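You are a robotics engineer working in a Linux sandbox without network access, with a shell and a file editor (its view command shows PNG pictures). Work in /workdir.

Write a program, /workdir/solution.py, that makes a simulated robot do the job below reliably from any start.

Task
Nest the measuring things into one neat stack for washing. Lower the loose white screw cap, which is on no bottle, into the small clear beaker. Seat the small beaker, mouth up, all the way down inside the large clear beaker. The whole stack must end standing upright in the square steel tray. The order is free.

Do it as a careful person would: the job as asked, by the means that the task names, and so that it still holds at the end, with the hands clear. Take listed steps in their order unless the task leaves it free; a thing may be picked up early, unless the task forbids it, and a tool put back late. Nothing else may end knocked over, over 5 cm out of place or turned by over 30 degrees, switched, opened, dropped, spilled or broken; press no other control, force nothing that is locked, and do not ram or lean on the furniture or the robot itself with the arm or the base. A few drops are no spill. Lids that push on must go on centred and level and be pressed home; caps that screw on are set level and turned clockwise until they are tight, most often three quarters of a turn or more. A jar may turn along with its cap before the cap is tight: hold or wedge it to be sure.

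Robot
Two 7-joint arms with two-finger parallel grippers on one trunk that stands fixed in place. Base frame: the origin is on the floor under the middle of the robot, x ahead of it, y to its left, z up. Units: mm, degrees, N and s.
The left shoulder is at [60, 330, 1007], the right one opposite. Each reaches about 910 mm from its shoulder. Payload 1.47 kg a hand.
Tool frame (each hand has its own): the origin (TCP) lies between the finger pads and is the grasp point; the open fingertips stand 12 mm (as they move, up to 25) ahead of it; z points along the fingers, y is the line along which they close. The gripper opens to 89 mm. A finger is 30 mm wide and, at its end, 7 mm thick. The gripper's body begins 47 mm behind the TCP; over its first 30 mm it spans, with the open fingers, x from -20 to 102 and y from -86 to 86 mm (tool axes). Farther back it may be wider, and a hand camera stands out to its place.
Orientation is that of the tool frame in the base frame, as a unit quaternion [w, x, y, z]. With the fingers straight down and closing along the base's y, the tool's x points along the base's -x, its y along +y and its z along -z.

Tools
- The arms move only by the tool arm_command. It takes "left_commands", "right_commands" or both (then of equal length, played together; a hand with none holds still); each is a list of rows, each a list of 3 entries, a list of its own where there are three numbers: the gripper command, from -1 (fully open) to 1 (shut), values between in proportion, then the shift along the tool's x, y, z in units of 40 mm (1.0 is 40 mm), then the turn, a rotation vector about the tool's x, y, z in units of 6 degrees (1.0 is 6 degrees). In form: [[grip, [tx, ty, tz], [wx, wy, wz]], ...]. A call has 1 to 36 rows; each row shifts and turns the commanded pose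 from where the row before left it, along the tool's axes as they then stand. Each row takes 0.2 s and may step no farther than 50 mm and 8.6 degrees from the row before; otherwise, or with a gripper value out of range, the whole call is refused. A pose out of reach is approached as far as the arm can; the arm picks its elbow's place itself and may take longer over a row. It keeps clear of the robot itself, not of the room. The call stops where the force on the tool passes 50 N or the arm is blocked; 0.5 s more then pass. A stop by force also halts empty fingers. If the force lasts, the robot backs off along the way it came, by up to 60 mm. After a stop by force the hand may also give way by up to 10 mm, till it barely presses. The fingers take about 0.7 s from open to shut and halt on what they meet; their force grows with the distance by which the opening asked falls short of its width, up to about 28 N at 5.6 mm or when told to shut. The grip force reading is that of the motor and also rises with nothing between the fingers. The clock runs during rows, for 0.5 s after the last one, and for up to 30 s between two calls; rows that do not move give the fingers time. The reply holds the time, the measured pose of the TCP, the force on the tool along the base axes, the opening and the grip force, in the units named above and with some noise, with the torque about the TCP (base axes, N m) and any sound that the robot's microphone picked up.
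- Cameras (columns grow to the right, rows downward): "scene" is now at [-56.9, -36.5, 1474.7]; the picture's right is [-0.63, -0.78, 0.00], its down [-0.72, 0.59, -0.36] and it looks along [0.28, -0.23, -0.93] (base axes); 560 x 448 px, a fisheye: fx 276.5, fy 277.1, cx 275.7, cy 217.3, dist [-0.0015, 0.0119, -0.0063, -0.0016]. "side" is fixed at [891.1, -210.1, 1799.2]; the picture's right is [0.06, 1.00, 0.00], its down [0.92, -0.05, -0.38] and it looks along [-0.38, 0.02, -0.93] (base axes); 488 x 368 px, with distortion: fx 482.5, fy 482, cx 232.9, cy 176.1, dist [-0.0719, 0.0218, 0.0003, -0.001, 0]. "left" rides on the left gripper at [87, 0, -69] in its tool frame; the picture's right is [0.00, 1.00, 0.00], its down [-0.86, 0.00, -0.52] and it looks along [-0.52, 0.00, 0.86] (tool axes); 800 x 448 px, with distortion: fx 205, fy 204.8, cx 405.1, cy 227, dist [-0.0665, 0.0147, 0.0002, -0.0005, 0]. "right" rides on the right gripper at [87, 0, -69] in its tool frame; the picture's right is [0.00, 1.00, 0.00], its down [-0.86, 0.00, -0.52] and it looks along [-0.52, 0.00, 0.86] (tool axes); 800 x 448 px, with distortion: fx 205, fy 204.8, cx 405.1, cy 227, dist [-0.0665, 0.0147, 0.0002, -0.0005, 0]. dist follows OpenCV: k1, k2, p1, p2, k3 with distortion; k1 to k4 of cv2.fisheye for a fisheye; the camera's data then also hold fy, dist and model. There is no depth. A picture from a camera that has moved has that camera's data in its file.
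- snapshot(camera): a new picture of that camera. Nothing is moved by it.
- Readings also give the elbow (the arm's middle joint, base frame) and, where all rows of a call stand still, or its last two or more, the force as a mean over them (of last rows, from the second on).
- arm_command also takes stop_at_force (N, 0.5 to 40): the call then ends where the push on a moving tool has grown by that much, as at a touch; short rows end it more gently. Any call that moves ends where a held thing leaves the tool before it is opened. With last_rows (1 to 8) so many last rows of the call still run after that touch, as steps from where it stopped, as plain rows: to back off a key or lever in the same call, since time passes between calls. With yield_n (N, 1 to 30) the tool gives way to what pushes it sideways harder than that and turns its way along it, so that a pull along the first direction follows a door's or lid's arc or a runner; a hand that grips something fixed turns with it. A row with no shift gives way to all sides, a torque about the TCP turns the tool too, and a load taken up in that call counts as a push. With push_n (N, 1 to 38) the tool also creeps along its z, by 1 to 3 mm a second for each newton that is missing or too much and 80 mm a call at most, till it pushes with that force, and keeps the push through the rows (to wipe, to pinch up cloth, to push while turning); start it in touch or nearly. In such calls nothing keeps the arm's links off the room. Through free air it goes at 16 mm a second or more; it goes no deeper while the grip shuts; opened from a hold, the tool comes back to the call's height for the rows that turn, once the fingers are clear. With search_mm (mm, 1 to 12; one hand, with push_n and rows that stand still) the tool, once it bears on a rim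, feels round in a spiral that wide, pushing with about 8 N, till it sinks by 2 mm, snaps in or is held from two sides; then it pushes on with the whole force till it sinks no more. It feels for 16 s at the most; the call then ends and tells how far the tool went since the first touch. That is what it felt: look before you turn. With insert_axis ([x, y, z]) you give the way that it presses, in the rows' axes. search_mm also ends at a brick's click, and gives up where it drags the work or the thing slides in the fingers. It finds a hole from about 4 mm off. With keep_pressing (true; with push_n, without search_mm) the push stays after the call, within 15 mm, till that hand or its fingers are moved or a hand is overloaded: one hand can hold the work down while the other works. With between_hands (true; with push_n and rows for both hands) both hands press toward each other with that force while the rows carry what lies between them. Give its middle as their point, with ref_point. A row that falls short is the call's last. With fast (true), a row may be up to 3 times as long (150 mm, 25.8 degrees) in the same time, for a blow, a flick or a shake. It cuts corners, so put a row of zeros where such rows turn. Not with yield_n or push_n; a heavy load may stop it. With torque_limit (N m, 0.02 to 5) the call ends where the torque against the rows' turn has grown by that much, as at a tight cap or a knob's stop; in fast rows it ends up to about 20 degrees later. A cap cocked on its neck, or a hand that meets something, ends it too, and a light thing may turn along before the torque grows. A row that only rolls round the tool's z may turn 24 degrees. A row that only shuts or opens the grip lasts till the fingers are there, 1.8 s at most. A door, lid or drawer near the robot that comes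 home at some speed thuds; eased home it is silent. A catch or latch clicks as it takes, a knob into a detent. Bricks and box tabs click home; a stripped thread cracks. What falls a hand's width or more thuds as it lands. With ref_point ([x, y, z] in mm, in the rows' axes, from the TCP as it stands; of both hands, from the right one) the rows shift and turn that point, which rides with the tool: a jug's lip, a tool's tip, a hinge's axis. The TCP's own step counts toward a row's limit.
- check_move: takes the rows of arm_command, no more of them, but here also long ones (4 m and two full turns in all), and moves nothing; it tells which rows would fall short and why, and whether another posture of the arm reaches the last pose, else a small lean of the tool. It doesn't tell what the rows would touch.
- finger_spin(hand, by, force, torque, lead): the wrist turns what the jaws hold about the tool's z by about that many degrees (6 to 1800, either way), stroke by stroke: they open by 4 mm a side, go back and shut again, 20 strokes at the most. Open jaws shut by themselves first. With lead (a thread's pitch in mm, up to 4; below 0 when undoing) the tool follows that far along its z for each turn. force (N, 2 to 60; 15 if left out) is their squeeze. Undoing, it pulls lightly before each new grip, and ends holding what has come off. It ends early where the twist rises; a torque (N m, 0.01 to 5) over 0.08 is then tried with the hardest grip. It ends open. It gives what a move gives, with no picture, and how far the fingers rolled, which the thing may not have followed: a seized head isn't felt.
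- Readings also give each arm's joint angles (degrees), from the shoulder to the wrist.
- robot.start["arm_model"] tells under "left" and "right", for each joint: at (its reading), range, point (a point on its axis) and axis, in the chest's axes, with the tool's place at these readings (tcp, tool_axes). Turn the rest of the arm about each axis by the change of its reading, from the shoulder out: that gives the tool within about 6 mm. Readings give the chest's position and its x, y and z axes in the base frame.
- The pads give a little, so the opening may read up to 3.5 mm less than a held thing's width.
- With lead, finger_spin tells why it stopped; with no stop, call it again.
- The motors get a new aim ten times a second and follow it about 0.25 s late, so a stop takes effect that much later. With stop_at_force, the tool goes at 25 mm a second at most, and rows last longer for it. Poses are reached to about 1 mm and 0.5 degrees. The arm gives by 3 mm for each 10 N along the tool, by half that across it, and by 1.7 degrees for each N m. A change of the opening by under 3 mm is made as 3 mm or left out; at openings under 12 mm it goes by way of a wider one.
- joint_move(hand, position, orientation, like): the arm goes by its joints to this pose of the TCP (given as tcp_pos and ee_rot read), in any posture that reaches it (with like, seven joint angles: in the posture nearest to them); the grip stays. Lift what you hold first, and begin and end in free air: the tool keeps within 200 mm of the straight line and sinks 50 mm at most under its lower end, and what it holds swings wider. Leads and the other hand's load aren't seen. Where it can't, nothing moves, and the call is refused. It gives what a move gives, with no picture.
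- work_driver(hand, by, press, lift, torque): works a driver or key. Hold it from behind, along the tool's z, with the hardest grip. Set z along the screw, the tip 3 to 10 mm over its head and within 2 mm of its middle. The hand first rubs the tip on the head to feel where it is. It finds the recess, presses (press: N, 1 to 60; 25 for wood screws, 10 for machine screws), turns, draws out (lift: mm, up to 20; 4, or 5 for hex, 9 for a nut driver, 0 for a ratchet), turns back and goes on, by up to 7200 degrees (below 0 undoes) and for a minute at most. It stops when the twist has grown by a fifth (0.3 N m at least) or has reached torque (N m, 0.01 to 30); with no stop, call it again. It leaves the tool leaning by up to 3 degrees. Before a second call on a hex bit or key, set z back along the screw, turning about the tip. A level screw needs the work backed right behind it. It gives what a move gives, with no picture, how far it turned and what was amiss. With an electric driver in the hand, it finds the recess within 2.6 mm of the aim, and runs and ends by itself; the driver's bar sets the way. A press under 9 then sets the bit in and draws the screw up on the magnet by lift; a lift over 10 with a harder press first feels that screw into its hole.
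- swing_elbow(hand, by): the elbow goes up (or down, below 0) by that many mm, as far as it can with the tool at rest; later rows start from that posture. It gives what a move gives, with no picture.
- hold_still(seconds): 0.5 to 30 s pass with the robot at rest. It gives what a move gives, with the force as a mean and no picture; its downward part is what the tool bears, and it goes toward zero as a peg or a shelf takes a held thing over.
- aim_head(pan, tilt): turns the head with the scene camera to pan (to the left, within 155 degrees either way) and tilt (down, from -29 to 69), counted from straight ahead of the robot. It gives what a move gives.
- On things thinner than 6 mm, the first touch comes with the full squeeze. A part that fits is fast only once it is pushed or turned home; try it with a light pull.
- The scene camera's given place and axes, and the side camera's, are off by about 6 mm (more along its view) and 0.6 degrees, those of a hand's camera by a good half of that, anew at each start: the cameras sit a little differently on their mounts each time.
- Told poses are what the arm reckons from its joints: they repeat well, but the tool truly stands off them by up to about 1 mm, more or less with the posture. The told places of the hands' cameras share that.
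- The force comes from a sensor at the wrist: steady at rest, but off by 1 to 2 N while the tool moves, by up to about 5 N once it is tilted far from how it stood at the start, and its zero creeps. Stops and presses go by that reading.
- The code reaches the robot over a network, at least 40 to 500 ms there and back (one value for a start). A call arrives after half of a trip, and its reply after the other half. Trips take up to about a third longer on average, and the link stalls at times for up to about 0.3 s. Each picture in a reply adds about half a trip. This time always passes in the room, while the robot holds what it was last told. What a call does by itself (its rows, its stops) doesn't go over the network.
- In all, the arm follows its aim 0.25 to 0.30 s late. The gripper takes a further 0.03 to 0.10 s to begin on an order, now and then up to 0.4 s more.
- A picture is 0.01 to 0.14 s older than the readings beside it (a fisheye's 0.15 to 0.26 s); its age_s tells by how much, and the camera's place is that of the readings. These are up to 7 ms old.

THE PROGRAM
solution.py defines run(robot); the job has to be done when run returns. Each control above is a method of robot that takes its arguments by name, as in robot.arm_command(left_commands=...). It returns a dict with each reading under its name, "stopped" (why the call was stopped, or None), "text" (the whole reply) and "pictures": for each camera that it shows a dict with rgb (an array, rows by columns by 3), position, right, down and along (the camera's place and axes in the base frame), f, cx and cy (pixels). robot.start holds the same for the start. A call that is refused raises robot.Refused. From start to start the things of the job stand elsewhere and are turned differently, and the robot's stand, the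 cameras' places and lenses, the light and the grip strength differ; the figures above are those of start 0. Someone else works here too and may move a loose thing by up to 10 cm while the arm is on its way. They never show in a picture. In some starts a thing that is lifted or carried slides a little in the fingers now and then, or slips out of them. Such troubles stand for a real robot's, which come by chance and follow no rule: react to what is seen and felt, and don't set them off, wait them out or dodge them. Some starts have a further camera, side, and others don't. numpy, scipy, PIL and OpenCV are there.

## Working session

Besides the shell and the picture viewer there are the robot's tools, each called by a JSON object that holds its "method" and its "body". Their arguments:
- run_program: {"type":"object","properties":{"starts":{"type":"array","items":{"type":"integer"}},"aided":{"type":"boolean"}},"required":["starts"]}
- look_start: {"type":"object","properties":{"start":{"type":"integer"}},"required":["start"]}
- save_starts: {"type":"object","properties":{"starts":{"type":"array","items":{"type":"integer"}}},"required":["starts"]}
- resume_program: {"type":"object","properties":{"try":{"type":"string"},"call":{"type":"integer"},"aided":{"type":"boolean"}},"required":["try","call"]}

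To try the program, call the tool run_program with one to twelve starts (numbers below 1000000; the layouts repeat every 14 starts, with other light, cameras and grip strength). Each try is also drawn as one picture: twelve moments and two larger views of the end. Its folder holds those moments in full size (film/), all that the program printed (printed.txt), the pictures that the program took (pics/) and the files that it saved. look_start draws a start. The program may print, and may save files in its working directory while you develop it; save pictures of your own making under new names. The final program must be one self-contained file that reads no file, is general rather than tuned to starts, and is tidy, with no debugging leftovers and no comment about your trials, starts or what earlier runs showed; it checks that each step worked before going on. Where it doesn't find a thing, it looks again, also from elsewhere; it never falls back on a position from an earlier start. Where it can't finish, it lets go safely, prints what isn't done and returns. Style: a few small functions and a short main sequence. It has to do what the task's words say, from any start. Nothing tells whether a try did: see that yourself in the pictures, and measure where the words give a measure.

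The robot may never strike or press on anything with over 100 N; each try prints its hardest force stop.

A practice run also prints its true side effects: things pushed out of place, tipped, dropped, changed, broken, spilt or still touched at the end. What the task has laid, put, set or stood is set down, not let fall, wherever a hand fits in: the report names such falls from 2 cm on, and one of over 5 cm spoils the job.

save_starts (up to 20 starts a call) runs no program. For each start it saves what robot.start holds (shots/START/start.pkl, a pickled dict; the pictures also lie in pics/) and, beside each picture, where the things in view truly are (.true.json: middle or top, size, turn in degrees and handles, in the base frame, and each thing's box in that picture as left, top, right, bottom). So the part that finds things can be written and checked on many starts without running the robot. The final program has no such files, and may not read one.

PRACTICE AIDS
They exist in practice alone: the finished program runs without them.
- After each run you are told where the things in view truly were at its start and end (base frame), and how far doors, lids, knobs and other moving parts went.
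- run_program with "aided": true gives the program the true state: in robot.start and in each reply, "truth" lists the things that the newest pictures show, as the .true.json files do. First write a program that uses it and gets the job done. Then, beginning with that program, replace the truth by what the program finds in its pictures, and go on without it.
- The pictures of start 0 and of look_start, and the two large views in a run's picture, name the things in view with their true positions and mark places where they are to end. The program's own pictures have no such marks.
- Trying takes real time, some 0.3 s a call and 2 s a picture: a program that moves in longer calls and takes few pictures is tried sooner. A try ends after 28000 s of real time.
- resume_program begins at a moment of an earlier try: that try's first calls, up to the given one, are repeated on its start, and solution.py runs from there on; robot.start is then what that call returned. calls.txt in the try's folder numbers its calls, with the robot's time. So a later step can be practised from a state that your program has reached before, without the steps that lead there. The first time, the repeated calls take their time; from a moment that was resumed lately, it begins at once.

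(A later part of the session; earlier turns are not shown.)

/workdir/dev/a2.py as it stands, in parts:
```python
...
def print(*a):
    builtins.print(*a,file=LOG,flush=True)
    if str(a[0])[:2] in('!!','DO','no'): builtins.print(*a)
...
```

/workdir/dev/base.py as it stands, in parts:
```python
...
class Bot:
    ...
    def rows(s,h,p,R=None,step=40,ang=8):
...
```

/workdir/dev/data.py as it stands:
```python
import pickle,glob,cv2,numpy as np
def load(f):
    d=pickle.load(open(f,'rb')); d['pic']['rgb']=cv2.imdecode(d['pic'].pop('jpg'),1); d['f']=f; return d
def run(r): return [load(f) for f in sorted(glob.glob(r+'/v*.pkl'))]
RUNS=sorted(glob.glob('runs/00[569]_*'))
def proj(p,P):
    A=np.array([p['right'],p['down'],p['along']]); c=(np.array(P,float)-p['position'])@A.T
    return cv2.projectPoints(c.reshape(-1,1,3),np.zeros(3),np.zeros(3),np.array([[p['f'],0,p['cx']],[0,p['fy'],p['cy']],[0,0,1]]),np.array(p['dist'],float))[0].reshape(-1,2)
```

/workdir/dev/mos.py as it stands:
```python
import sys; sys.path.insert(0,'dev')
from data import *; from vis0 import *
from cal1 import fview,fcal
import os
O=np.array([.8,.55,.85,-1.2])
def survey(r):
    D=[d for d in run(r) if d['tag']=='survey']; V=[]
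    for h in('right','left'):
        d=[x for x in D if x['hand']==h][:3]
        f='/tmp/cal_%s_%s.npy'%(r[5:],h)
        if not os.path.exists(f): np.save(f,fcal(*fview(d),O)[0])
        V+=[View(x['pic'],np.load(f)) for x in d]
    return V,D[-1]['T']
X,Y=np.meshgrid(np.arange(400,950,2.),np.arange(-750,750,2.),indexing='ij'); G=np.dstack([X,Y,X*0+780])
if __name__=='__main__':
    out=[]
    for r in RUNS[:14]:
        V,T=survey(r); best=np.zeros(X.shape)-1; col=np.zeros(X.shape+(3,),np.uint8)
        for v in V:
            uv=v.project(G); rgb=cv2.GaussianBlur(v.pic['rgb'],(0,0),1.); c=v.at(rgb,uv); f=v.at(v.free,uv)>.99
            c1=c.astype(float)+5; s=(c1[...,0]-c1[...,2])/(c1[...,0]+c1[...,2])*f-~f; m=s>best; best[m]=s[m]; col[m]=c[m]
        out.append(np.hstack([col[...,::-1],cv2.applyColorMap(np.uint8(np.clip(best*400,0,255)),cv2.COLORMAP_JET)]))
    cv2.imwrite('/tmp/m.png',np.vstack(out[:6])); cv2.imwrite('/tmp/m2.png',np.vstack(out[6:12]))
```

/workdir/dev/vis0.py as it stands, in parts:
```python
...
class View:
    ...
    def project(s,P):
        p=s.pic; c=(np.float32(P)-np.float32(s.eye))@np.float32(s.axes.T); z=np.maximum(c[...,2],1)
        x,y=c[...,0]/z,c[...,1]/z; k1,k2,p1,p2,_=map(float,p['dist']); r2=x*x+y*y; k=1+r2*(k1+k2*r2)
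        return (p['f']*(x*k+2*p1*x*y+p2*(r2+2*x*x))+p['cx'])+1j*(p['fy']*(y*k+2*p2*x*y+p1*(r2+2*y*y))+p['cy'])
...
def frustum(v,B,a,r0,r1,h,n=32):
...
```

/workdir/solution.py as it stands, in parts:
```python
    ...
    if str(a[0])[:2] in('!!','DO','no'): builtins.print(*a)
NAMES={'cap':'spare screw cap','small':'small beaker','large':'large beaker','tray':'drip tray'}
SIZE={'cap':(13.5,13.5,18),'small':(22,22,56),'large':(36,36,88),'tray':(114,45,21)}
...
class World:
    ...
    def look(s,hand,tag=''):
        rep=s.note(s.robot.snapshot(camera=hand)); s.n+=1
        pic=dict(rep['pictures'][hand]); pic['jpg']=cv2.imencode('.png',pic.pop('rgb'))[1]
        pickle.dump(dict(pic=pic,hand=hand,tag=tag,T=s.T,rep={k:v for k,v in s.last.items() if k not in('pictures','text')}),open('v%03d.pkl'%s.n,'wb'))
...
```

```bash
cd /workdir
cat > dev/s2.py <<'E'
import sys,time; sys.path.insert(0,'dev')
from mos import *
from collections import defaultdict
R=defaultdict(list); HOST={'cap':'small','small':'large'}
def B(T,k): return np.r_[T[k]['xy'],T[k]['foot']]
def bright(v,b):
    P=np.array([[0,0,18],[6,0,18],[-6,0,18],[0,6,18],[0,-6,18.]])+b; return np.median(v.at(v.im,v.project(P)[None]))
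for r in RUNS:
    survey(r)
    for d in run(r):
        t=d['tag'].split()
        if len(t)<2 or any(d['T'][k]['tilt']>10 for k in('small','large','cap')): continue
        v=View(d['pic'],np.load('/tmp/cal_%s_%s.npy'%(r[5:],d['hand']))); T=d['T']; far=v.axes[2][0]<0
        white=np.median(v.im[425:445,330:470])
        rgb=cv2.GaussianBlur(v.pic['rgb'],(0,0),1.).astype(np.float32)+5; rgb/=np.median(rgb[425:445,330:470],(0,1)); wood=np.median(v.im[(rgb[...,0]-rgb[...,2])/(rgb[...,0]+rgb[...,2])>.13])
        if t[0] in('near','over'): ks=[t[1]]
        elif t[0]=='after': ks=['cap','small','large'][:1+{'cap':1,'small':2,'large':2}[t[1]]] if np.hypot(*(T['cap']['xy']-T[t[1]]['xy']))<25 else []
        elif t[0] in('staged','raised','arrived') and t[1] in HOST:
            ks=[HOST[t[1]]]; F=frustum(v,B(T,t[1]),UP,*(np.array(SH[t[1]])+[2,2,1])); uv=v.project(np.vstack([F['top'][0][0],F['foot'][0][0]]))
            cv2.fillConvexPoly(v.free,cv2.convexHull(np.int32(np.c_[uv.real,uv.imag])),0)
        else: ks=[]
        for k in ks:
            b=B(T,k); c,s,vis=fit(v,k,b,8); R[d['tag'],k,'far' if far else 'near'].append((s,vis,np.linalg.norm(c-b),bright(v,c)-white,bright(v,c)-wood))
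for key in sorted(R):
    a=np.array(R[key]); print(*key,len(a),'score',np.percentile(a[:,0],[0,20,50]).round(2),'vis',a[:,1].min().round(2),'err',np.percentile(a[:,2],[50,80,100]).round(1),*(['white',np.percentile(a[:,3],[0,50,100]).round(2),'wood',np.percentile(a[:,4],[0,50,100]).round(2)] if key[1]=='cap' or key[0].endswith('cap') and key[0][0] in 'sr' else []))
E
python dev/s2.py
```

```text
after cap cap far 1 score [0.88 0.88 0.88] vis 0.78 err [2. 2. 2.] white [0.64 0.64 0.64] wood [1.28 1.28 1.28]
after cap cap near 17 score [0.65 0.7  0.72] vis 0.78 err [1.3 2.  3.7] white [-0.15 -0.03  0.18] wood [1.11 1.17 1.29]
after cap small far 1 score [0.85 0.85 0.85] vis 1.0 err [0.8 0.8 0.8]
after cap small near 17 score [0.94 0.95 0.96] vis 1.0 err [0.8 1.9 2.5]
after large cap far 10 score [0.29 0.43 0.46] vis 0.78 err [2.  2.6 2.9] white [0.32 0.44 0.71] wood [1.02 1.11 1.21]
after large cap near 5 score [0.27 0.36 0.39] vis 0.78 err [1.3 1.9 2.2] white [-0.19  0.01  0.55] wood [1.07 1.15 1.25]
after large large far 10 score [0.14 0.19 0.48] vis 1.0 err [1.9 5.  6.5]
after large large near 5 score [0.55 0.61 0.63] vis 1.0 err [1.1 1.6 2.3]
after large small far 10 score [0.26 0.35 0.45] vis 1.0 err [3.  4.5 5.5]
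after large small near 5 score [0.43 0.46 0.52] vis 1.0 err [1.  1.5 1.6]
after small cap near 16 score [0.38 0.43 0.45] vis 0.78 err [1.3 1.8 2.7] white [-0.24 -0.07  0.06] wood [1.   1.11 1.17]
after small large near 16 score [0.71 0.78 0.79] vis 1.0 err [0.7 1.2 2.2]
after small small near 16 score [0.66 0.69 0.72] vis 0.99 err [1.  1.8 3. ]
arrived cap small far 1 score [0.91 0.91 0.91] vis 0.91 err [0.5 0.5 0.5]
arrived cap small near 17 score [0.69 0.79 0.85] vis 0.85 err [0.9 2.  2.5]
arrived small large near 16 score [0.84 0.88 0.89] vis 0.75 err [1.  1.3 2.9]
near cap cap far 7 score [0.68 0.72 0.81] vis 0.34 err [1.1 1.8 2.1] white [-0.75  0.17  0.73] wood [0.34 1.22 1.4 ]
near cap cap near 17 score [0.88 0.89 0.9 ] vis 0.62 err [1.  1.9 2.9] white [-0.1   0.02  0.27] wood [0.98 1.17 1.35]
near large large far 15 score [0.8  0.84 0.91] vis 0.94 err [0.8 1.5 1.8]
near large large near 7 score [0.83 0.84 0.86] vis 0.98 err [0.8 1.2 2.1]
near small small near 17 score [0.82 0.85 0.87] vis 0.92 err [0.8 1.6 2.1]
over cap cap far 7 score [0.93 0.97 0.97] vis 0.78 err [1.5 1.7 2. ] white [0.25 0.29 0.88] wood [1.12 1.34 1.4 ]
over cap cap near 17 score [0.94 0.94 0.95] vis 0.78 err [2.2 3.  3.8] white [0.03 0.19 0.44] wood [1.12 1.31 1.41]
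over large large far 15 score [0.86 0.89 0.92] vis 0.95 err [1.2 1.8 1.9]
over large large near 7 score [0.83 0.84 0.84] vis 0.98 err [0.6 1.1 1.4]
over small small near 21 score [0.9  0.94 0.96] vis 0.91 err [1.3 1.8 2.8]
raised cap small near 5 score [0.66 0.73 0.85] vis 0.32 err [2.1 2.9 3. ] white [-0.59 -0.57 -0.02] wood [0.53 0.59 1.11]
raised small large near 5 score [0.8  0.82 0.84] vis 1.0 err [1.  1.2 2. ]
staged cap small near 6 score [0.51 0.63 0.75] vis 0.25 err [1.7 2.6 2.9] white [-1.6  -0.6  -0.02] wood [-0.46  0.59  1.1 ]
staged small large near 5 score [0.59 0.65 0.7 ] vis 0.72 err [1.6 1.9 2.1]
```

```bash
cd /workdir
cat > dev/sol.py <<'E'
"""Nest the screw cap in the small beaker, that in the large one, and stand the stack in the tray.

Lengths are in mm and angles in degrees. A hand's pose is (x, y, z, yaw, tilt): yaw is the heading
of its camera side, and tilt swings the fingers from straight down toward that side.
"""
from collections import namedtuple

import cv2
import numpy as np
from scipy.spatial.transform import Rotation

BENCH = 780.0       # height of the bench top
FLOOR = 4.0         # thickness of a beaker's or the tray's bottom
TRAVEL = 950.0      # height at which the empty hand passes over the things
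HEADROOM = 16.0     # kept under a carried thing
ATTEMPTS = 8
UP = np.array([0.0, 0.0, 1.0])

Thing = namedtuple("Thing", "centre axis")
Shape = namedtuple("Shape", "foot radius height")
SHAPES = {"tray": Shape(140, 140, 21), "large": Shape(34.2, 35.2, 88.2),
          "small": Shape(20.2, 21.2, 56), "cap": Shape(13.5, 13.5, 18)}
HOSTS = {"cap": "small", "small": "large", "large": "tray"}
NAMES = {"cap": "cap", "small": "small beaker", "large": "large beaker", "tray": "tray"}

# The held point lies `rise` over the thing's centre, `ahead` of the TCP and `aside` of it.
Grip = namedtuple("Grip", "rise ahead aside opening widths release tilts")
GRIPS = {"cap": Grip(4, 20, 0, 50, (14, 35), 33, (0, 10, 20)),
         "small": Grip(12, 11, 0, 70, (37, 46), 70, (0, 10, 20, 30)),
         "large": Grip(32, 0, 0, 89, (64, 75), 89, (0, 10, 20, 30))}
WALL_GRIP = Grip(9, 25, 15.6, 24, (7, 15), 22, (0,))
INSET = 7.0         # the small beaker sits off centre to leave room for the outer finger

# Poses of the left hand, mirrored for the right one; the second round follows a fruitless first.
HOME = (450, 430, 1060, -120, 0)
SURVEYS = (((520, 400, 1030, -150, 0), (530, 130, 1010, -180, 0), (590, 100, 980, -90, 0)),
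           ((600, 20, 1000, -170, 0), (630, 250, 1000, -160, 0), (600, 540, 1010, -110, 0)))
MAP = np.moveaxis(np.mgrid[400:1000:2, -750:750:2], 0, -1).astype(float)
FINGER_EDGES = np.array([((-12, 45.2, 12), (12, 45.2, 12)), ((-15, 45, -18), (-15, 45, 9)),
                         ((15, 52.2, 9), (15, 52.2, -3)), ((15, 47, 10.8), (15, 50, 10.8))])


class Surprise(Exception):
    """What is seen or felt is not what the step needs."""


# ---------------------------------------------------------------- geometry

def unit(degrees):
    angle = np.radians(degrees)
    return np.stack([np.cos(angle), np.sin(angle), 0 * angle], axis=-1)


def heading(vector, near=0.0):
    return near + (np.degrees(np.arctan2(vector[1], vector[0])) - near + 180) % 360 - 180


def apart(points, point):
    return np.linalg.norm(points[..., :2] - point[:2], axis=-1)


def lattice(reach, step, dimensions=2):
    line = np.arange(-reach, reach + step / 2, step)
    return np.stack(np.meshgrid(*[line] * dimensions), axis=-1).reshape(-1, dimensions)


def frame_of(pose):
    return Rotation.from_euler("ZY", [pose[3], -pose[4]], degrees=True).as_matrix() * [1, -1, -1]


def at_height(pose, z):
    return np.r_[pose[:2], z, pose[3:]]


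def hand_points(opening):
    """Points on the underside of the fingers, their links, the body and the wrist (tool frame)."""
    half = opening / 2
    tip = np.sqrt(55 ** 2 - (half - 9) ** 2) - 30
    slabs = ((-15, 15, half, half + 13, tip), (-20, 20, half, half + 42, -25),
             (-38, 38, 0, 60, -47), (38, 102, 0, 28, -47), (-45, 45, 0, 45, -110))
    return np.array([(x, side * y, z) for x0, x1, y0, y1, z in slabs for side in (-1, 1)
                     for x in np.linspace(x0, x1, 4) for y in np.linspace(y0, y1, 4)])


def hull_points(name, thing):
    """Points round both ends of a cap or beaker."""
    across = np.linalg.svd([thing.axis])[2][1:]
    ring = SHAPES[name].radius * unit(np.arange(0, 360, 22.5))[:, :2] @ across
    half = SHAPES[name].height / 2 * thing.axis
    return thing.centre + np.vstack([ring - half, ring + half])


# ---------------------------------------------------------------- seeing

class View:
    """A hand camera's picture: brightness against the wood, bare wood, and what the hand hides."""

    def __init__(self, picture, shift=np.zeros(3)):
        self.picture = picture
        self.axes = np.float32([picture[key] for key in ("right", "down", "along")])
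        self.eye = picture["position"] + shift @ self.axes
        rgb = cv2.GaussianBlur(np.float32(picture["rgb"]), (0, 0), 0.8)
        self.grey = rgb @ np.float32([0.1, 0.4, 0.5])
        gripper_white = np.median(rgb[425:445, 330:470], axis=(0, 1))
        red, _, blue = cv2.split(cv2.blur(rgb + 5, (3, 3)) / (gripper_white + 5))
        self.wood = np.float32(red > 1.3 * blue)
        self.light = np.log((self.grey + 10) / (np.median(self.grey[self.wood > 0]) + 10))
        self.clear = cv2.erode(np.float32(self.grey > 32), np.ones((7, 7)))
        self.clear[:250], self.clear[375:] = 1, 0

    def project(self, points):
        """Pixels of points in the room, as column + 1j * row."""
        x, y, z = np.moveaxis(np.float32(points - self.eye) @ self.axes.T, -1, 0)
        x, y = (np.clip(value / np.maximum(z, 1), -4, 4) for value in (x, y))
        k1, k2, p1, p2 = map(float, self.picture["dist"][:4])
        r2 = x * x + y * y
        scale = 1 + r2 * (k1 + k2 * r2) + 2 * (p1 * y + p2 * x)
        return (self.picture["f"] * (x * scale + p2 * r2) + self.picture["cx"]
                + 1j * (self.picture["fy"] * (y * scale + p1 * r2) + self.picture["cy"]))

    def edges(self, points, neighbours, middles):
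        """Pixels of points on an outline, and unit steps across it, away from the middles."""
        pixels = self.project(points)
        across = 1j * (self.project(neighbours) - pixels)
        across *= np.sign(((pixels - self.project(middles)) * across.conj()).real)
        return pixels, across / (abs(across) + 1e-9)

    def hide(self, points):
        pixels = self.project(points)
        cv2.fillConvexPoly(self.clear, cv2.convexHull(np.int32(np.c_[pixels.real, pixels.imag])), 0)


def sample(image, pixels):
    return cv2.remap(image, np.float32(pixels.real), np.float32(pixels.imag), cv2.INTER_LINEAR)


def camera_shift(pictures, tcp, frame):
    """How far the camera sits off its told place, from where it sees the open fingers.

    The brightest of several pictures leaves only the fingers dark. The pose is the last one's.
    """
    view = View(dict(pictures[-1], rgb=np.max([picture["rgb"] for picture in pictures], axis=0)))
    starts, ends = np.vstack([FINGER_EDGES, FINGER_EDGES * [1, -1, 1]]).swapaxes(0, 1)
    points = np.vstack(np.linspace(starts, ends, 8))
    neighbours = points + np.tile(ends - starts, (8, 1)) / 50
    middles = np.sign(points) * [0, 48, 0]
    image, shift = np.sqrt(view.grey), np.zeros(3)
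    for reach, step in ((10, 1), (1.2, 0.2)):
        shifts = shift + lattice(reach, step, 3)
        origins = tcp - (shifts @ view.axes)[:, None]
        pixels, out = view.edges(*(origins + p @ frame.T for p in (points, neighbours, middles)))
        contrast = sample(image, pixels + 1.5 * out) - sample(image, pixels - 1.5 * out)
        shift = shifts[contrast.mean(axis=1).argmax()]
    return shift


def round_evidence(view, name, centres, axis):
    """Fit and weight of points round the mouth, round the foot and along both flanks."""
    foot, radius, height = SHAPES[name]
    sight = view.eye - centres
    facing = sight - np.outer(sight @ axis, axis)
    distance = np.linalg.norm(facing, axis=1, keepdims=True) + 1e-6
    facing = (facing / distance)[:, None]
    grazing = (foot + (radius - foot) * (sight @ axis / height + 0.5))[:, None] / distance
    flank = np.arccos(np.clip(grazing, -1, 1))
    part = np.repeat([0, 1, 2], [24, 24, 12])
    ring = np.tile(np.radians(np.arange(7.5, 360, 15)), (len(centres), 2))
    angle = np.hstack([ring, flank * np.repeat([1, -1], 6)])
    level = np.r_[np.ones(24), np.zeros(24), np.tile(np.linspace(0.1, 0.9, 6), 2)]

    def place(angle, level, size=1):
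        angle, level = np.float32(angle[..., None]), level[:, None]
        spoke = np.cos(angle) * facing + np.sin(angle) * np.cross(axis, facing)
        return (centres[:, None] + (level - 0.5) * height * axis
                + size * (foot + (radius - foot) * level) * spoke)

    onward = place(angle + 0.02 * (part < 2), level + 0.02 * (part == 2))
    pixels, out = view.edges(place(angle, level), onward, place(angle, level, 0))
    inner, middle, outer = (sample(view.light, pixels + step * out) for step in (-2, 0, 2))
    weight = sample(view.clear, pixels) * ((part < 2) | (abs(grazing) < 0.9))
    if name == "cap":
        top = sample(view.light, view.project(centres[:, None] + height / 2 * axis))
        fit = np.tanh((inner - outer) / 0.3) * np.clip((top - 0.6) / 0.3, 0, 1)
        return fit, weight * ((part != 1) | (np.cos(angle) > grazing))
    bright_line = np.tanh((middle - (inner + outer) / 2) / 0.04)
    return np.where(part == 0, bright_line, np.tanh((inner - outer) / 0.15)), weight


def tray_evidence(view, centres, turn):
    """Fit and weight of points round the tray's rim: steel inside it and wood outside."""
    angles = np.arange(0, 360, 7.5)
    rim = unit(angles + turn) * 114 / np.linalg.norm(unit(angles), 5, axis=1, keepdims=True)
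    inner, outer = (view.project(centres[:, None] + 10 * UP + size * rim) for size in (0.92, 1.08))
    return (sample(view.wood, outer) - sample(view.wood, inner),
            sample(view.clear, outer) * sample(view.clear, inner))


def likeness(views, name, centres, axis):
    """How well the views, the near ones most, show the thing at each centre: 1 at best."""
    def pooled(evidence):
        total, count = 0, 0.15
        for view in views:
            fit, weight = evidence(view)
            nearness = (250 / np.linalg.norm(centres - view.eye, axis=1)) ** 2
            total = total + nearness * (fit * weight).mean(axis=1)
            count = count + nearness * weight.mean(axis=1)
        return total / count

    if name == "tray":
        return np.max([pooled(lambda view: tray_evidence(view, centres, turn))
                       for turn in range(0, 90, 10)], axis=0)
    return pooled(lambda view: round_evidence(view, name, centres, axis))


class Scene:
    """Where the things are and where the bench is bare."""

    def __init__(self, views):
        wood = np.zeros(MAP.shape[:2], bool)
        for view in views:
            wood |= sample(view.wood * view.clear, view.project(np.insert(MAP, 2, BENCH, 2))) > 0.9
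        on_bench = np.cumsum(wood.mean(axis=1) > 0.3)[:, None] > 0
        self.room = 2 * cv2.distanceTransform(np.uint8(wood), cv2.DIST_L2, 5)
        covered = 2 * cv2.distanceTransform(np.uint8(~wood & on_bench), cv2.DIST_L2, 5)
        self.things = {}
        self.clutter = covered > 2
        for name, shape in SHAPES.items():
            stride = 4 if name == "tray" else 1
            spots = MAP[::stride, ::stride][covered[::stride, ::stride] > shape.radius / 2.5]
            self.things[name] = self.find(views, name, spots[spots[:, 0] < spots[0, 0] + 380])
            self.clutter &= apart(MAP, self.things[name].centre) > shape.radius + 20

    def find(self, views, name, spots):
        score, thing = self.best_match(views, name, spots, [UP])
        if score < 0.5 and name in ("small", "large"):
            lying = self.best_match(views, name, spots[::3], unit(np.arange(0, 360, 15)))
            score, thing = max((score, thing), lying, key=lambda match: match[0])
        score, thing = self.refined(views, name, thing, 3)
        if score < 0.45:
            raise Surprise(f"the {NAMES[name]} was not found")
        return thing

    def best_match(self, views, name, spots, axes):
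        """The score and pose of the best match; one inside its host is fainter and gets a bonus."""
        matches = []
        for axis in axes:
            for chunk in np.array_split(spots, len(spots) // 3000 + 1):
                centres = self.resting(name, chunk, axis)
                scores = likeness(views, name, centres, axis)
                if name in HOSTS:
                    scores *= 1 + 0.6 * axis[2] * self.within(centres, HOSTS[name])
                matches.append((scores.max(), Thing(centres[scores.argmax()], axis)))
        return max(matches, key=lambda match: match[0])

    def refined(self, views, name, thing, reach):
        for reach, step in ((reach, 1.5), (1.5, 0.25)):
            axes = [UP] if thing.axis[2] else unit(heading(thing.axis) + step * np.arange(-9, 10, 3))
            spots = thing.centre[:2] + lattice(reach, step)
            score, thing = self.best_match(views, name, spots, axes)
        return score, thing

    def confirm(self, view, name):
        """Check that the thing is where it is thought to be, and measure its place anew."""
        score, self.things[name] = self.refined([view], name, self.things[name], 15)
        if score < 0.4:
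            raise Surprise(f"the {NAMES[name]} is not where it should be")

    def within(self, points, host):
        thing = self.things[host]
        return (apart(points, thing.centre) < min(SHAPES[host].radius, 60)) & (thing.axis[2] > 0)

    def nested(self, name):
        thing = self.things[name]
        return thing.axis[2] > 0 and self.within(thing.centre, HOSTS[name])

    def stack(self, name):
        """The thing and what it has in it."""
        return [name] + [inner for guest, host in HOSTS.items()
                         if host == name and self.nested(guest) for inner in self.stack(guest)]

    def resting(self, name, spots, axis=UP):
        """Centres of the thing as it would rest at these spots, on the bench or in larger things."""
        shape = SHAPES[name]
        floors = sum(self.within(spots, other) for other in self.things
                     if SHAPES[other].radius > shape.radius)
        z = BENCH + FLOOR * floors + (shape.height / 2 if axis[2] else shape.radius)
        return np.concatenate([spots[..., :2], 0 * spots[..., :1] + np.expand_dims(z, -1)], axis=-1)

    def surface(self, points, margin, ignored):
        """Height of what stands under each point or within the margin of it."""
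        heights = np.full(len(points), BENCH)
        for name in self.things.keys() - set(ignored):
            (centre, axis), (_, radius, height) = self.things[name], SHAPES[name]
            half = height / 2
            spread, top = (radius, half) if axis[2] else (np.hypot(radius, half), radius)
            over = apart(points, centre) < spread + margin
            heights[over] = np.maximum(heights[over], centre[2] + top)
        return heights

    def crowding(self, points, ignored):
        """A cost for a hand at these points; infinite where it would touch a known thing."""
        near = [(self.surface(points, margin, ignored) > points[:, 2]).any() for margin in (4, 14, 28)]
        cells = np.clip((points[:, :2] - MAP[0, 0]) / 2, 0, np.array(MAP.shape[:2]) - 1).astype(int)
        return np.inf if near[0] else 5 * sum(near) + 30 * self.clutter[tuple(cells.T)].mean()

    def free_spots(self, name):
        """Places on bare wood with room for the thing and the hand."""
        radius = SHAPES[name].radius
        spots = MAP[::10, ::10][self.room[::10, ::10] > radius + 20]
        return spots[self.surface(spots, radius + 45, self.stack(name)) == BENCH]


# ---------------------------------------------------------------- moving

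class Arm:
    def __init__(self, robot, hand, side):
        self.robot, self.hand, self.side = robot, hand, side
        self.shoulder = np.array([60.0, 330.0 * side, 1007.0])
        self.mirror = np.array([1, side, 1, side, 1])
        self.grip, self.loaded, self.shift = -1.0, False, None
        self.note(robot.start)

    def note(self, reply):
        tcp = np.array(reply[f"{self.hand}_tcp_pos"])
        self.frame = Rotation.from_quat(np.roll(reply[f"{self.hand}_ee_rot"], -1)).as_matrix()
        yaw = heading(np.cross(UP, self.frame[:, 1]), self.bearing(tcp))
        self.pose = np.r_[tcp, yaw, np.degrees(np.arctan2(self.frame[2, 0], -self.frame[2, 2]))]
        self.opening = reply[f"{self.hand}_opening"]

    def bearing(self, point):
        return heading(point[:2] - self.shoulder[:2])

    def reaches(self, pose):
        fingers = frame_of(pose)[:, 2]
        outward = unit(self.bearing(pose))
        outward -= fingers * (outward @ fingers)
        wrist = pose[:3] - 247 * fingers - 76 * outward / np.linalg.norm(outward)
        return np.linalg.norm(wrist - self.shoulder) < 636 and abs(pose[3] - self.bearing(pose)) < 166

    def unfold(self):
        """Take up a posture with the elbow up, from which the whole bench can be worked."""
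        pose = HOME * self.mirror
        bearing = self.bearing(pose)
        self.note(self.robot.joint_move(
            hand=self.hand, position=pose[:3].tolist(),
            orientation=np.roll(Rotation.from_matrix(frame_of(pose)).as_quat(), 1).tolist(),
            like=[-self.side * bearing, 5, 0, 100, 0, 80, self.side * (pose[3] - bearing)]))

    def play(self, rows, **options):
        """Run the rows; tell whether they were stopped."""
        for first in range(0, len(rows), 36):
            reply = self.robot.arm_command(**{f"{self.hand}_commands": rows[first:first + 36]}, **options)
            self.note(reply)
            if self.loaded and self.opening < 4:
                self.loaded = False
                raise Surprise("the thing slipped out of the fingers")
            if reply["stopped"]:
                return True
        return False

    def rows_to(self, goal, step):
        change = goal - self.pose
        count = int(max(np.linalg.norm(change[:3]) / step, np.linalg.norm(change[3:]) / 7.5)) + 1
        frames = [self.frame] + [frame_of(pose) for pose in np.linspace(self.pose, goal, count + 1)[1:]]
        return [[self.grip, (change[:3] @ before / count / 40).tolist(),
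                 (Rotation.from_matrix(before.T @ after).as_rotvec(degrees=True) / 6).tolist()]
                for before, after in zip(frames, frames[1:])]

    def move(self, goal):
        stopped = self.play(self.rows_to(goal, 25 if self.loaded else 40))
        if stopped or np.linalg.norm((goal - self.pose)[:3]) > 8:
            raise Surprise(f"the {self.hand} hand did not get where it was sent")

    def feel(self, goal):
        """Go slowly toward the goal; tell whether something was touched."""
        return self.play(self.rows_to(goal, 4), stop_at_force=3)

    def jaws(self, opening):
        self.grip, self.loaded = 1 - 2 * opening / 89, False
        self.play([[self.grip, [0, 0, 0], [0, 0, 0]]])

    def rise(self):
        if self.pose[2] < TRAVEL - 5:
            self.play(self.rows_to(at_height(self.pose, TRAVEL), 20))

    def park(self):
        self.rise()
        if np.linalg.norm(self.pose - HOME * self.mirror) > 10:
            self.move(HOME * self.mirror)

    def picture(self):
        return self.robot.snapshot(camera=self.hand)["pictures"][self.hand]

    def look(self):
        return View(self.picture(), self.shift)

    def look_at(self, point):
        """A view of the point from above and from the robot's side, where clear plastic shows best."""
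        bearing = self.bearing(point)
        distance = min(apart(point, self.shoulder) - 40, 660)
        self.rise()
        self.move(np.r_[(self.shoulder + distance * unit(bearing))[:2], TRAVEL, bearing - 150 * self.side, 0])
        return self.look()


# ---------------------------------------------------------------- planning

Plan = namedtuple("Plan", "cost arm grip pick place")


def holding_pose(thing, grip, yaw, tilt):
    frame = frame_of((0, 0, 0, yaw, tilt))
    tcp = thing.centre + grip.rise * thing.axis + grip.aside * frame[:, 1] - grip.ahead * frame[:, 2]
    return np.r_[tcp, yaw, tilt]


def best_stance(arm, scene, thing, grip, tilt, ignored):
    """The cost and pose of the least crowded way to hold the thing with this tilt."""
    bearing = arm.bearing(thing.centre)
    if thing.axis[2]:
        turns = np.arange(-45, 46, 15) if tilt else np.arange(-150, 151, 15)
    else:
        turns = [heading(thing.axis, bearing) - bearing]
    points = hand_points(grip.opening)
    best = (np.inf, None)
    for turn in turns:
        pose = holding_pose(thing, grip, bearing + turn, tilt)
        if arm.reaches(pose) and arm.reaches(at_height(pose, TRAVEL)):
            awkward = abs(turn) / 20 + abs(tilt) / 2 if tilt else abs(turn + 135 * arm.side) / 30
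            cost = awkward + scene.crowding(pose[:3] + points @ frame_of(pose).T, ignored)
            best = min(best, (cost, pose), key=lambda stance: stance[0])
    return best


def plan_move(arms, scene, name, goal, grip, ignored):
    """The best way to stand the thing with its centre at the goal, or None."""
    thing, plans = scene.things[name], []
    tilts = zip(grip.tilts, grip.tilts) if thing.axis[2] else [(-15, 75)]
    for pick_tilt, place_tilt in tilts:
        for arm in arms:
            pick_cost, pick = best_stance(arm, scene, thing, grip, pick_tilt, scene.stack(name))
            if pick is not None:
                cost, place = best_stance(arm, scene, Thing(goal, UP), grip, place_tilt, ignored)
                if place is not None:
                    plans.append(Plan(pick_cost + cost, arm, grip, pick, place))
    return min(plans, key=lambda plan: plan.cost, default=None)


def plan_nesting(arms, scene, name):
    host = HOSTS[name]
    goal = scene.resting(name, scene.things[host].centre)
    ignored = scene.stack(name) + [other for other in SHAPES if scene.within(goal, other)]
    if name == "cap":
        # The fingers do not fit into the beaker: they come down on its rim.
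        goal[2] = scene.things[host].centre[2] + SHAPES[host].height / 2 + 1
    return plan_move(arms, scene, name, goal, WALL_GRIP if name == "small" else GRIPS[name], ignored)


def plan_setting_aside(arms, scene, name, partner):
    """A move to bare wood within easy reach of the arm that is nearest to the partner."""
    shoulder = min((arm.shoulder for arm in arms), key=lambda at: apart(at, scene.things[partner].centre))
    spots = scene.free_spots(name)
    way = apart(spots, scene.things[name].centre)
    for spot in spots[np.argsort(abs(way - 80) + 5 * np.maximum(apart(spots, shoulder) - 620, 0))][:40]:
        plan = plan_move(arms, scene, name, scene.resting(name, spot), GRIPS[name], scene.stack(name))
        if plan:
            return plan
    return None


# ---------------------------------------------------------------- the job

def survey(arms):
    """Find all things; if one is missing, look from more places."""
    views = []
    for poses in SURVEYS:
        for arm in arms:
            arm.rise()
            arm.jaws(89)
        for arm in arms:
            make_way(arms, arm)
            pictures = []
            for pose in poses:
                arm.move(pose * arm.mirror)
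                pictures.append(arm.picture())
            if arm.shift is None:
                arm.shift = camera_shift(pictures, arm.pose[:3], arm.frame)
            views += [View(picture, arm.shift) for picture in pictures]
        try:
            return Scene(views)
        except Surprise:
            if poses is SURVEYS[-1]:
                raise


def make_way(arms, working):
    for arm in arms:
        if arm is not working:
            arm.park()


def take(scene, name, plan):
    """Grip the thing after a last look from just above it."""
    arm, grip = plan.arm, plan.grip
    arm.rise()
    arm.jaws(grip.opening)
    arm.move(at_height(plan.pick, TRAVEL))
    hover = hull_points(name, scene.things[name])[:, 2].max() + 40
    arm.move(at_height(plan.pick, hover))
    scene.confirm(arm.look(), name)
    thing = scene.things[name]
    yaw = plan.pick[3] if thing.axis[2] else heading(thing.axis, plan.pick[3])
    pick = holding_pose(thing, grip, yaw, plan.pick[4])
    arm.move(at_height(pick, hover))
    if arm.feel(pick) and arm.pose[2] > pick[2] + 3:
        raise Surprise(f"the fingers met something on their way to the {NAMES[name]}")
    arm.jaws(0)
    if not grip.widths[0] < arm.opening < grip.widths[1]:
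        arm.jaws(grip.opening)
        raise Surprise(f"the fingers missed the {NAMES[name]}")
    arm.loaded = True


def carry(scene, name, arm, load, place):
    """Bring the load over its place, keeping it low until something has to be cleared."""
    points = np.vstack([load, hand_points(arm.opening)])
    path = np.linspace(arm.pose, place, 50)
    offsets = (points @ frame_of(pose).T for pose in path)
    heights = HEADROOM + np.array([
        (scene.surface(pose[:3] + offset, 14, scene.stack(name)) - offset[:, 2]).max()
        for pose, offset in zip(path, offsets)])
    last_low = np.argmax(np.append(heights[1:] > heights[0] + 3, True))
    legs = ((0, heights[0]), (last_low, heights[0]), (last_low, heights.max()), (-1, heights.max()))
    for index, height in legs:
        goal = at_height(path[index], height)
        if np.linalg.norm(goal - arm.pose) > 4:
            arm.move(goal)


def set_down(arm, place, release, slack):
    """Lower the load until it bears, no more than the slack above its place, and let go."""
    touched = arm.feel(at_height(place, place[2] - 8))
    if not touched or arm.pose[2] > place[2] + slack:
        raise Surprise("the thing did not come to rest where it should")
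    arm.jaws(release)


def transfer(arms, scene, name, plan, host=None):
    """Carry the plan out and check the result; a thing that cannot be placed goes back."""
    arm, place, stack = plan.arm, plan.place.copy(), scene.stack(name)
    make_way(arms, arm)
    take(scene, name, plan)
    pick = arm.pose
    load = (hull_points(name, scene.things[name]) - pick[:3]) @ arm.frame
    try:
        carry(scene, name, arm, load, place)
        if host:
            view, expected = arm.look(), scene.things[host].centre
            view.hide(arm.pose[:3] + load @ arm.frame.T)
            scene.confirm(view, host)
            place[:2] += (scene.things[host].centre - expected)[:2]
            arm.move(at_height(place, arm.pose[2]))
        if plan.grip is WALL_GRIP:
            place[:3] -= INSET * arm.frame[:, 1]
        set_down(arm, place, plan.grip.release, 6 if name == "cap" else 22)
    finally:
        if arm.loaded:
            arm.rise()
            arm.move(at_height(pick, TRAVEL))
            arm.feel(at_height(pick, pick[2] - 8))
            arm.jaws(plan.grip.opening)
    spot = place[:3] + frame_of(place) @ load.mean(axis=0)
    view = arm.look_at(spot)
    if host:
        scene.confirm(view, host)
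    for inner in stack:
        scene.things[inner] = Thing(scene.resting(inner, spot), UP)
        scene.confirm(view, inner)
        spot = scene.things[inner].centre
    if scene.stack(name) != stack or host and not scene.nested(name):
        raise Surprise(f"the {NAMES[name]} did not end up as it should")


def stand_up(arms, scene, name):
    plan = plan_setting_aside(arms, scene, name, name)
    if not plan:
        raise Surprise(f"the {NAMES[name]} lies where it cannot be stood up")
    transfer(arms, scene, name, plan)


def nest(arms, scene, name):
    """Put the thing into its host, first moving aside what is too far off or in the way."""
    host = HOSTS[name]
    pairs = [(name, host)] if host == "tray" else [(name, host), (host, name)]
    pairs.sort(key=lambda pair: -min(apart(arm.shoulder, scene.things[pair[0]].centre) for arm in arms))
    for mover, partner in pairs + [("large", "tray"), (None, None)]:
        plan = plan_nesting(arms, scene, name)
        if plan:
            return transfer(arms, scene, name, plan, host)
        plan = mover and plan_setting_aside(arms, scene, mover, partner)
        if plan:
            transfer(arms, scene, mover, plan)
    raise Surprise(f"no hand can bring the {NAMES[name]} to the {NAMES[host]}")


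def run(robot):
    arms = [Arm(robot, "right", -1), Arm(robot, "left", 1)]
    for arm in arms:
        arm.unfold()
    undone = list(HOSTS)
    for _ in range(ATTEMPTS):
        try:
            scene = survey(arms)
            undone = [name for name in HOSTS if not scene.nested(name)]
            for name in ("large", "small"):
                if not scene.things[name].axis[2]:
                    stand_up(arms, scene, name)
            while undone:
                nest(arms, scene, undone[0])
                undone.pop(0)
            break
        except (Surprise, robot.Refused) as trouble:
            print(f"Trouble: {trouble}.")
    make_way(arms, None)
    for name in undone:
        print(f"Not done: the {NAMES[name]} is not known to be in the {NAMES[HOSTS[name]]}.")
E
cat > dev/t1.py <<'E'
import sys,time; sys.path.insert(0,'dev')
from data import *; import sol
from sol import *
def views(r):
    D=[d for d in run_(r) if d['tag']=='survey']; V=[]
    for h in('right','left'):
        d=[x for x in D if x['hand']==h][:3]; q=d[-1]['rep'][h+'_ee_rot']
        sh=camera_shift([x['pic'] for x in d],np.array(d[-1]['rep'][h+'_tcp_pos']),Rotation.from_quat(np.roll(q,-1)).as_matrix())
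        V+=[View(x['pic'],sh) for x in d]
    return V,D[-1]['T']
import data; run_=data.run
if __name__=='__main__':
  for r in RUNS[:14]:
    t=time.time(); V,T=views(r); t1=time.time(); S=Scene(V)
    print(r[5:],*['%s %.2f e%.1f'%(k,S.refined(V,k,th,3)[0],apart(th.centre,T[k]['xy'])) for k,th in S.things.items()],'%.1f %.1f'%(t1-t,time.time()-t1))
E
python dev/t1.py; ls runs/009_start3/pics | head -4; python - <<'E'
import pickle,glob
print({tuple(round(x) for x in pickle.load(open(f,'rb'))['chest position']) for f in glob.glob('/workdir/shots/*/start.pkl')})
E
```

```text
005_start0 tray 0.62 e2.9 large 0.72 e0.4 small 0.77 e0.6 cap 0.89 e2.0 0.7 11.8
005_start1 tray 0.79 e3.0 large 0.72 e0.8 small 0.71 e0.4 cap 0.60 e1.6 0.9 11.7
006_start10 tray 0.69 e3.2 large 0.78 e0.9 small 0.74 e0.9 cap 0.86 e0.0 0.8 10.5
006_start11 tray 0.64 e3.0 large 0.58 e0.9 small 0.67 e1.3 cap 0.85 e1.9 0.8 11.4
006_start12 tray 0.67 e3.0 large 0.73 e1.2 small 0.69 e1.0 cap 0.86 e1.9 0.8 14.0
006_start13 tray 0.72 e6.0 large 0.73 e0.8 small 0.69 e2.1 cap 0.82 e2.1 0.6 11.1
006_start2 tray 0.71 e6.1 large 0.64 e1.3 small 0.70 e2.5 cap 0.76 e6.5 0.8 13.1
006_start3 tray 0.79 e2.8 large 0.80 e1.0 small 0.73 e1.6 cap 0.89 e2.2 0.7 13.8
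006_start4 tray 0.65 e5.8 large 0.71 e1.6 small 0.67 e1.7 cap 0.88 e2.5 0.6 11.4
006_start5 tray 0.68 e3.1 large 0.67 e1.3 small 0.77 e0.7 cap 0.82 e3.5 0.7 10.5
006_start6 tray 0.69 e6.9 large 0.68 e1.5 small 0.79 e2.0 cap 0.81 e4.6 0.9 13.3
006_start7 tray 0.75 e5.4 large 0.76 e0.8 small 0.83 e0.5 cap 0.85 e3.4 0.8 11.5
006_start8 tray 0.72 e1.1 large 0.68 e0.7 small 0.66 e1.2 cap 0.75 e1.5 0.5 10.5
006_start9 tray 0.62 e3.3 large 0.69 e1.1 small 0.67 e2.2 cap 0.83 e1.0 0.7 10.2
000_left.json
000_left.png
000_right.json
000_right.png
{(0, 0, 1007)}
```

```bash
cd /workdir && cat > dev/hook.py <<'E'


# ================= dev hook (not part of the final program)
import pickle as _pk, time as _time
_LOG=open('log.txt','w'); _T={}; _N=[0]; _last={}
_TN={'spare screw cap':'cap','small beaker':'small','large beaker':'large','drip tray':'tray'}
def _log(*a): print(*a,file=_LOG,flush=True)
def _truth(rep):
    _last['t']=rep.get('t',_last.get('t'))
    for t in rep.get('truth',[]):
        if t['name'] in _TN:
            c=t.get('centre') or t['top']; _T[_TN[t['name']]]=dict(xy=np.array(c[:2]),z=c[2],tilt=t.get('tilt',0),yaw=t['yaw'],foot=t.get('foot_top_z',[780])[0])
def _err(k,th):
    return '%s %s ax %s'%(k,np.round(th.centre,1),np.round(th.axis,2) if not th.axis[2] else 'up')+(' err %s dz %.0f tilt %s'%(np.round(th.centre[:2]-_T[k]['xy'],1),th.centre[2]-_T[k]['z'],_T[k]['tilt']) if k in _T else '')
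def _wrap(cls,name,f):
    old=getattr(cls,name); setattr(cls,name,lambda *a,**k: f(old,*a,**k))
def _note(old,s,rep):
    old(s,rep); _truth(rep)
    _log('   ',s.hand,np.round(s.pose,1).tolist(),'w',s.opening,'F',rep[s.hand+'_force'],'q',np.round(rep[s.hand+'_joint angles']).astype(int).tolist(),'t',rep['t'],(rep.get('stopped') or '')[:100])
_wrap(Arm,'note',_note)
def _pic(old,s):
    rep=s.robot.snapshot(camera=s.hand); _truth(rep); pic=rep['pictures'][s.hand]; _N[0]+=1
    p=dict(pic); p['jpg']=cv2.imencode('.png',p.pop('rgb'))[1]
    _pk.dump(dict(pic=p,hand=s.hand,T=_T,pose=s.pose,frame=s.frame,shift=s.shift,opening=s.opening,loaded=s.loaded),open('v%03d.pkl'%_N[0],'wb')); _log('  pic',_N[0],{k:(t['xy'].tolist(),t['z'],t['tilt']) for k,t in _T.items()})
    return pic
_wrap(Arm,'picture',_pic)
def _ref(old,s,views,name,thing,reach):
    sc,th=old(s,views,name,thing,reach); _log('  FIT' if len(views)==1 else '  FIND','%.2f'%sc,_err(name,th)); return sc,th
_wrap(Scene,'refined',_ref)
_tr=transfer
def transfer(arms,scene,name,plan,host=None):
    _log('== TRANSFER',name,host,plan.arm.hand,'cost %.1f'%plan.cost,np.round(plan.pick).tolist(),np.round(plan.place).tolist()); return _tr(arms,scene,name,plan,host)
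def _sup(old,s,*a): _log('!! SURPRISE',*a); old(s,*a)
_wrap(Surprise,'__init__',_sup)
E
cat > dev/mk.sh <<'E'
#!/bin/sh
cd /workdir; cat dev/sol.py dev/hook.py $@ > solution.py
E
chmod +x dev/mk.sh; dev/mk.sh
```

```text
(no output)
```

{"method": "run_program", "body": {"starts": [3,0], "aided": true}}

```text
start 3: the program ran to its end; ended at 122 s after 73 calls; force stops 0; side effects: none; picture: runs/010_start3/film.png
truly, at the start (base frame, mm): spare screw cap middle [585.0, 205.0, 789.0], turned -24.0 degrees; beaker small top [714.0, 177.0, 784.0], turned 136.0 degrees; small beaker middle [714.0, 177.0, 808.0], turned 136.0 degrees; beaker top [622.0, -73.0, 784.0], turned 107.0 degrees; large beaker middle [622.0, -73.0, 824.0], turned 107.0 degrees; drip tray top [750.0, -398.0, 784.0], turned -96.0 degrees
truly, at the end (base frame, mm): spare screw cap middle [761.0, -409.0, 801.0], turned -67.0 degrees; beaker small top [759.0, -408.0, 792.0], turned 81.0 degrees; small beaker middle [759.0, -408.0, 816.0], turned 81.0 degrees; beaker top [763.0, -400.0, 788.0], turned 75.0 degrees; large beaker middle [763.0, -400.0, 828.0], turned 75.0 degrees; drip tray top [750.0, -398.0, 784.0], turned -96.0 degrees; drip tray middle [750.0, -398.0, 791.0], turned -96.0 degrees; overcap middle [853.0, 435.0, 914.0], turned -78.0 degrees; clear square bottle pump head middle [853.0, 435.0, 916.0], slid to -0.0 (shut 0.0, open 5.0); short treatment pump middle [853.0, 435.0, 848.0], turned -78.0 degrees
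truly, parts that move: clear square bottle pump head slides from 0 (shut) to 5 (open) mm: -0 at the start, -0 to -0 on the way, -0 at the end; clear round bottle pump head slides from 0 (shut) to 5 (open) mm: -0 at the start, -0 to -0 on the way, -0 at the end; scale tare key slides from 0 (shut) to 2 (open) mm: -0 at the start, -0 to -0 on the way, -0 at the end

start 0: the program ran to its end; ended at 260 s after 115 calls; force stops 0; side effects: none; picture: runs/010_start0/film.png
truly, at the start (base frame, mm): spare screw cap middle [658.0, -67.0, 789.0], turned -155.0 degrees; beaker small top [622.0, 25.0, 784.0], turned 69.0 degrees; small beaker middle [622.0, 25.0, 808.0], turned 69.0 degrees; beaker top [739.0, 0.0, 784.0], turned -53.0 degrees; large beaker middle [739.0, 0.0, 824.0], turned -53.0 degrees; drip tray top [673.0, -447.0, 784.0], turned -98.0 degrees
truly, at the end (base frame, mm): spare screw cap middle [680.0, -460.0, 801.0], turned 68.0 degrees; beaker small top [680.0, -459.0, 792.0], turned -2.0 degrees; small beaker middle [680.0, -459.0, 816.0], turned -2.0 degrees; beaker top [683.0, -450.0, 788.0], turned -82.0 degrees; large beaker middle [683.0, -450.0, 828.0], turned -82.0 degrees; drip tray top [673.0, -447.0, 784.0], turned -98.0 degrees; drip tray middle [673.0, -447.0, 791.0], turned -98.0 degrees; clear square bottle pump head middle [853.0, 435.0, 916.0], slid to -0.0 (shut 0.0, open 5.0); short treatment pump middle [853.0, 435.0, 848.0], turned -78.0 degrees
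truly, parts that move: clear square bottle pump head slides from 0 (shut) to 5 (open) mm: -0 at the start, -0 to -0 on the way, -0 at the end; clear round bottle pump head slides from 0 (shut) to 5 (open) mm: -0 at the start, -0 to -0 on the way, -0 at the end; scale tare key slides from 0 (shut) to 2 (open) mm: -0 at the start, -0 to -0 on the way, -0 at the end
Trouble: the large beaker is not where it should be.
```

```bash
cd /workdir && grep -E 'FIT|FIND|==|!!' runs/010_start0/log.txt | cut -c1-150; grep -E 'FIT|==|!!' runs/010_start3/log.txt | cut -c1-150
```

```text
  FIND 0.60 tray [ 672.  -443.8  790.5] ax up err [-1.   3.2] dz -0 tilt 0
  FIND 0.72 large [7.382e+02 8.000e-01 8.241e+02] ax up err [-0.8  0.8] dz 0 tilt 0
  FIND 0.77 small [621.2  24.8 808. ] ax up err [-0.8 -0.2] dz 0 tilt 0
  FIND 0.87 cap [655.8 -66.8 789. ] ax up err [-2.2  0.2] dz 0 tilt 0
== TRANSFER cap small right cost 9.5 [656.0, -67.0, 813.0, -126.0, 0.0] [621.0, 25.0, 861.0, 167.0, 0.0]
  FIT 0.85 cap [657.5 -68.2 789. ] ax up err [-0.5 -1.2] dz 0 tilt 0
  FIT 0.80 small [622.2  24.8 808. ] ax up err [ 0.2 -0.2] dz 0 tilt 0
  FIT 0.80 small [622.2  24.2 808. ] ax up err [ 0.2 -0.8] dz 0 tilt 0
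  FIT 1.04 cap [622.7  23.7 793. ] ax up err [-0.3 -1.3] dz 0 tilt 0
== TRANSFER large None left cost 20.6 [738.0, 1.0, 856.0, -26.0, 20.0] [640.0, 130.0, 856.0, -19.0, 20.0]
  FIT 0.05 large [724.8 -15.5 824.1] ax up err [-33.2  75.5] dz 0 tilt 0
!! SURPRISE the large beaker is not where it should be
  FIND 0.61 tray [ 673.5 -442.8  790.5] ax up err [0.5 4.2] dz -0 tilt 0
  FIND 0.64 large [756.8 -91.5 824.1] ax up err [-1.2 -0.5] dz 0 tilt 0
  FIND 0.82 small [621.5  24.8 808. ] ax up err [-0.5 -0.2] dz 0 tilt 0
  FIND 1.20 cap [622.   25.2 793. ] ax up err [-1.   0.2] dz 0 tilt 0
== TRANSFER large None right cost 22.4 [757.0, -92.0, 856.0, 19.0, 20.0] [640.0, 130.0, 856.0, 38.0, 20.0]
  FIT 0.86 large [759.2 -90.8 824.1] ax up err [1.2 0.2] dz 0 tilt 0
  FIT 0.73 large [640.1 129.  824.1] ax up err [ 0.1 -1. ] dz 0 tilt 0
== TRANSFER small large left cost 1.0 [610.0, 35.0, 842.0, -134.0, 0.0] [633.0, 143.0, 846.0, -154.0, 0.0]
  FIT 0.78 small [621.8  24.8 808. ] ax up err [-0.2 -0.2] dz 0 tilt 0
  FIT 0.75 large [639.6 130.  824.1] ax up err [-0.4  0. ] dz 0 tilt 0
  FIT 0.73 large [634.4 137.  824.1] ax up err [-1.6  1. ] dz 0 tilt 0
  FIT 0.82 small [638.3 128.7 812. ] ax up err [-1.7  0.7] dz 0 tilt 0
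  FIT 0.55 cap [640.8 127.4 797. ] ax up err [-1.2 -0.6] dz 0 tilt 0
== TRANSFER large tray right cost 20.0 [634.0, 137.0, 856.0, 39.0, 20.0] [674.0, -443.0, 860.0, -10.0, 20.0]
  FIT 0.87 large [637.1 136.8 824.1] ax up err [1.1 0.8] dz 0 tilt 0
  FIT 0.57 tray [ 682.8 -450.5  790.5] ax up err [ 9.8 -3.5] dz -0 tilt 0
  FIT 0.68 tray [ 670.2 -443.   790.5] ax up err [-2.8  4. ] dz -0 tilt 0
  FIT 0.99 large [ 682.5 -450.5  828.1] ax up err [-0.5 -0.5] dz 0 tilt 0
  FIT 0.66 small [ 679.3 -459.3  816. ] ax up err [-0.7 -0.3] dz 0 tilt 0
  FIT 0.53 cap [ 677.8 -461.8  801. ] ax up err [-2.2 -1.8] dz 0 tilt 0
== TRANSFER cap small left cost 0.0 [583.0, 204.0, 813.0, -149.0, 0.0] [712.0, 176.0, 861.0, -148.0, 0.0]
  FIT 0.83 cap [582.8 204.  789. ] ax up err [-2.2 -1. ] dz 0 tilt 0
  FIT 0.75 small [714. 177. 808.] ax up err [0. 0.] dz 0 tilt 0
  FIT 0.79 small [714.2 175.8 808. ] ax up err [ 0.2 -1.2] dz 0 tilt 0
  FIT 1.03 cap [715.3 177.4 793. ] ax up err [-0.7 -0.6] dz 0 tilt 0
== TRANSFER small large left cost 0.0 [706.0, 189.0, 842.0, -148.0, 0.0] [618.0, -57.0, 846.0, -171.0, 0.0]
  FIT 0.81 small [713.8 176.8 808. ] ax up err [-0.2 -0.2] dz 0 tilt 0
  FIT 0.76 large [621.2 -73.8 824.1] ax up err [-0.8 -0.8] dz 0 tilt 0
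  FIT 0.75 large [618.8 -67.8 824.1] ax up err [-0.2  0.2] dz 0 tilt 0
  FIT 0.85 small [619.4 -76.7 812. ] ax up err [-0.6 -0.7] dz 0 tilt 0
  FIT 0.64 cap [621.6 -77.4 797. ] ax up err [-0.4 -1.4] dz 0 tilt 0
== TRANSFER large tray right cost 10.0 [619.0, -68.0, 856.0, 25.0, 10.0] [747.0, -396.0, 860.0, -6.0, 10.0]
  FIT 0.83 large [619.8 -67.2 824.1] ax up err [0.8 0.8] dz 0 tilt 0
  FIT 0.58 tray [ 763.  -400.5  790.5] ax up err [13.  -2.5] dz -0 tilt 0
  FIT 0.78 tray [ 754.5 -399.   790.5] ax up err [ 4.5 -1. ] dz -0 tilt 0
  FIT 0.95 large [ 762.5 -400.3  828.1] ax up err [-0.5 -0.3] dz 0 tilt 0
  FIT 0.55 small [ 757.5 -413.3  816. ] ax up err [-1.5 -5.3] dz 0 tilt 0
  FIT 0.57 cap [ 760.2 -409.8  801. ] ax up err [-0.8 -0.8] dz 0 tilt 0
```

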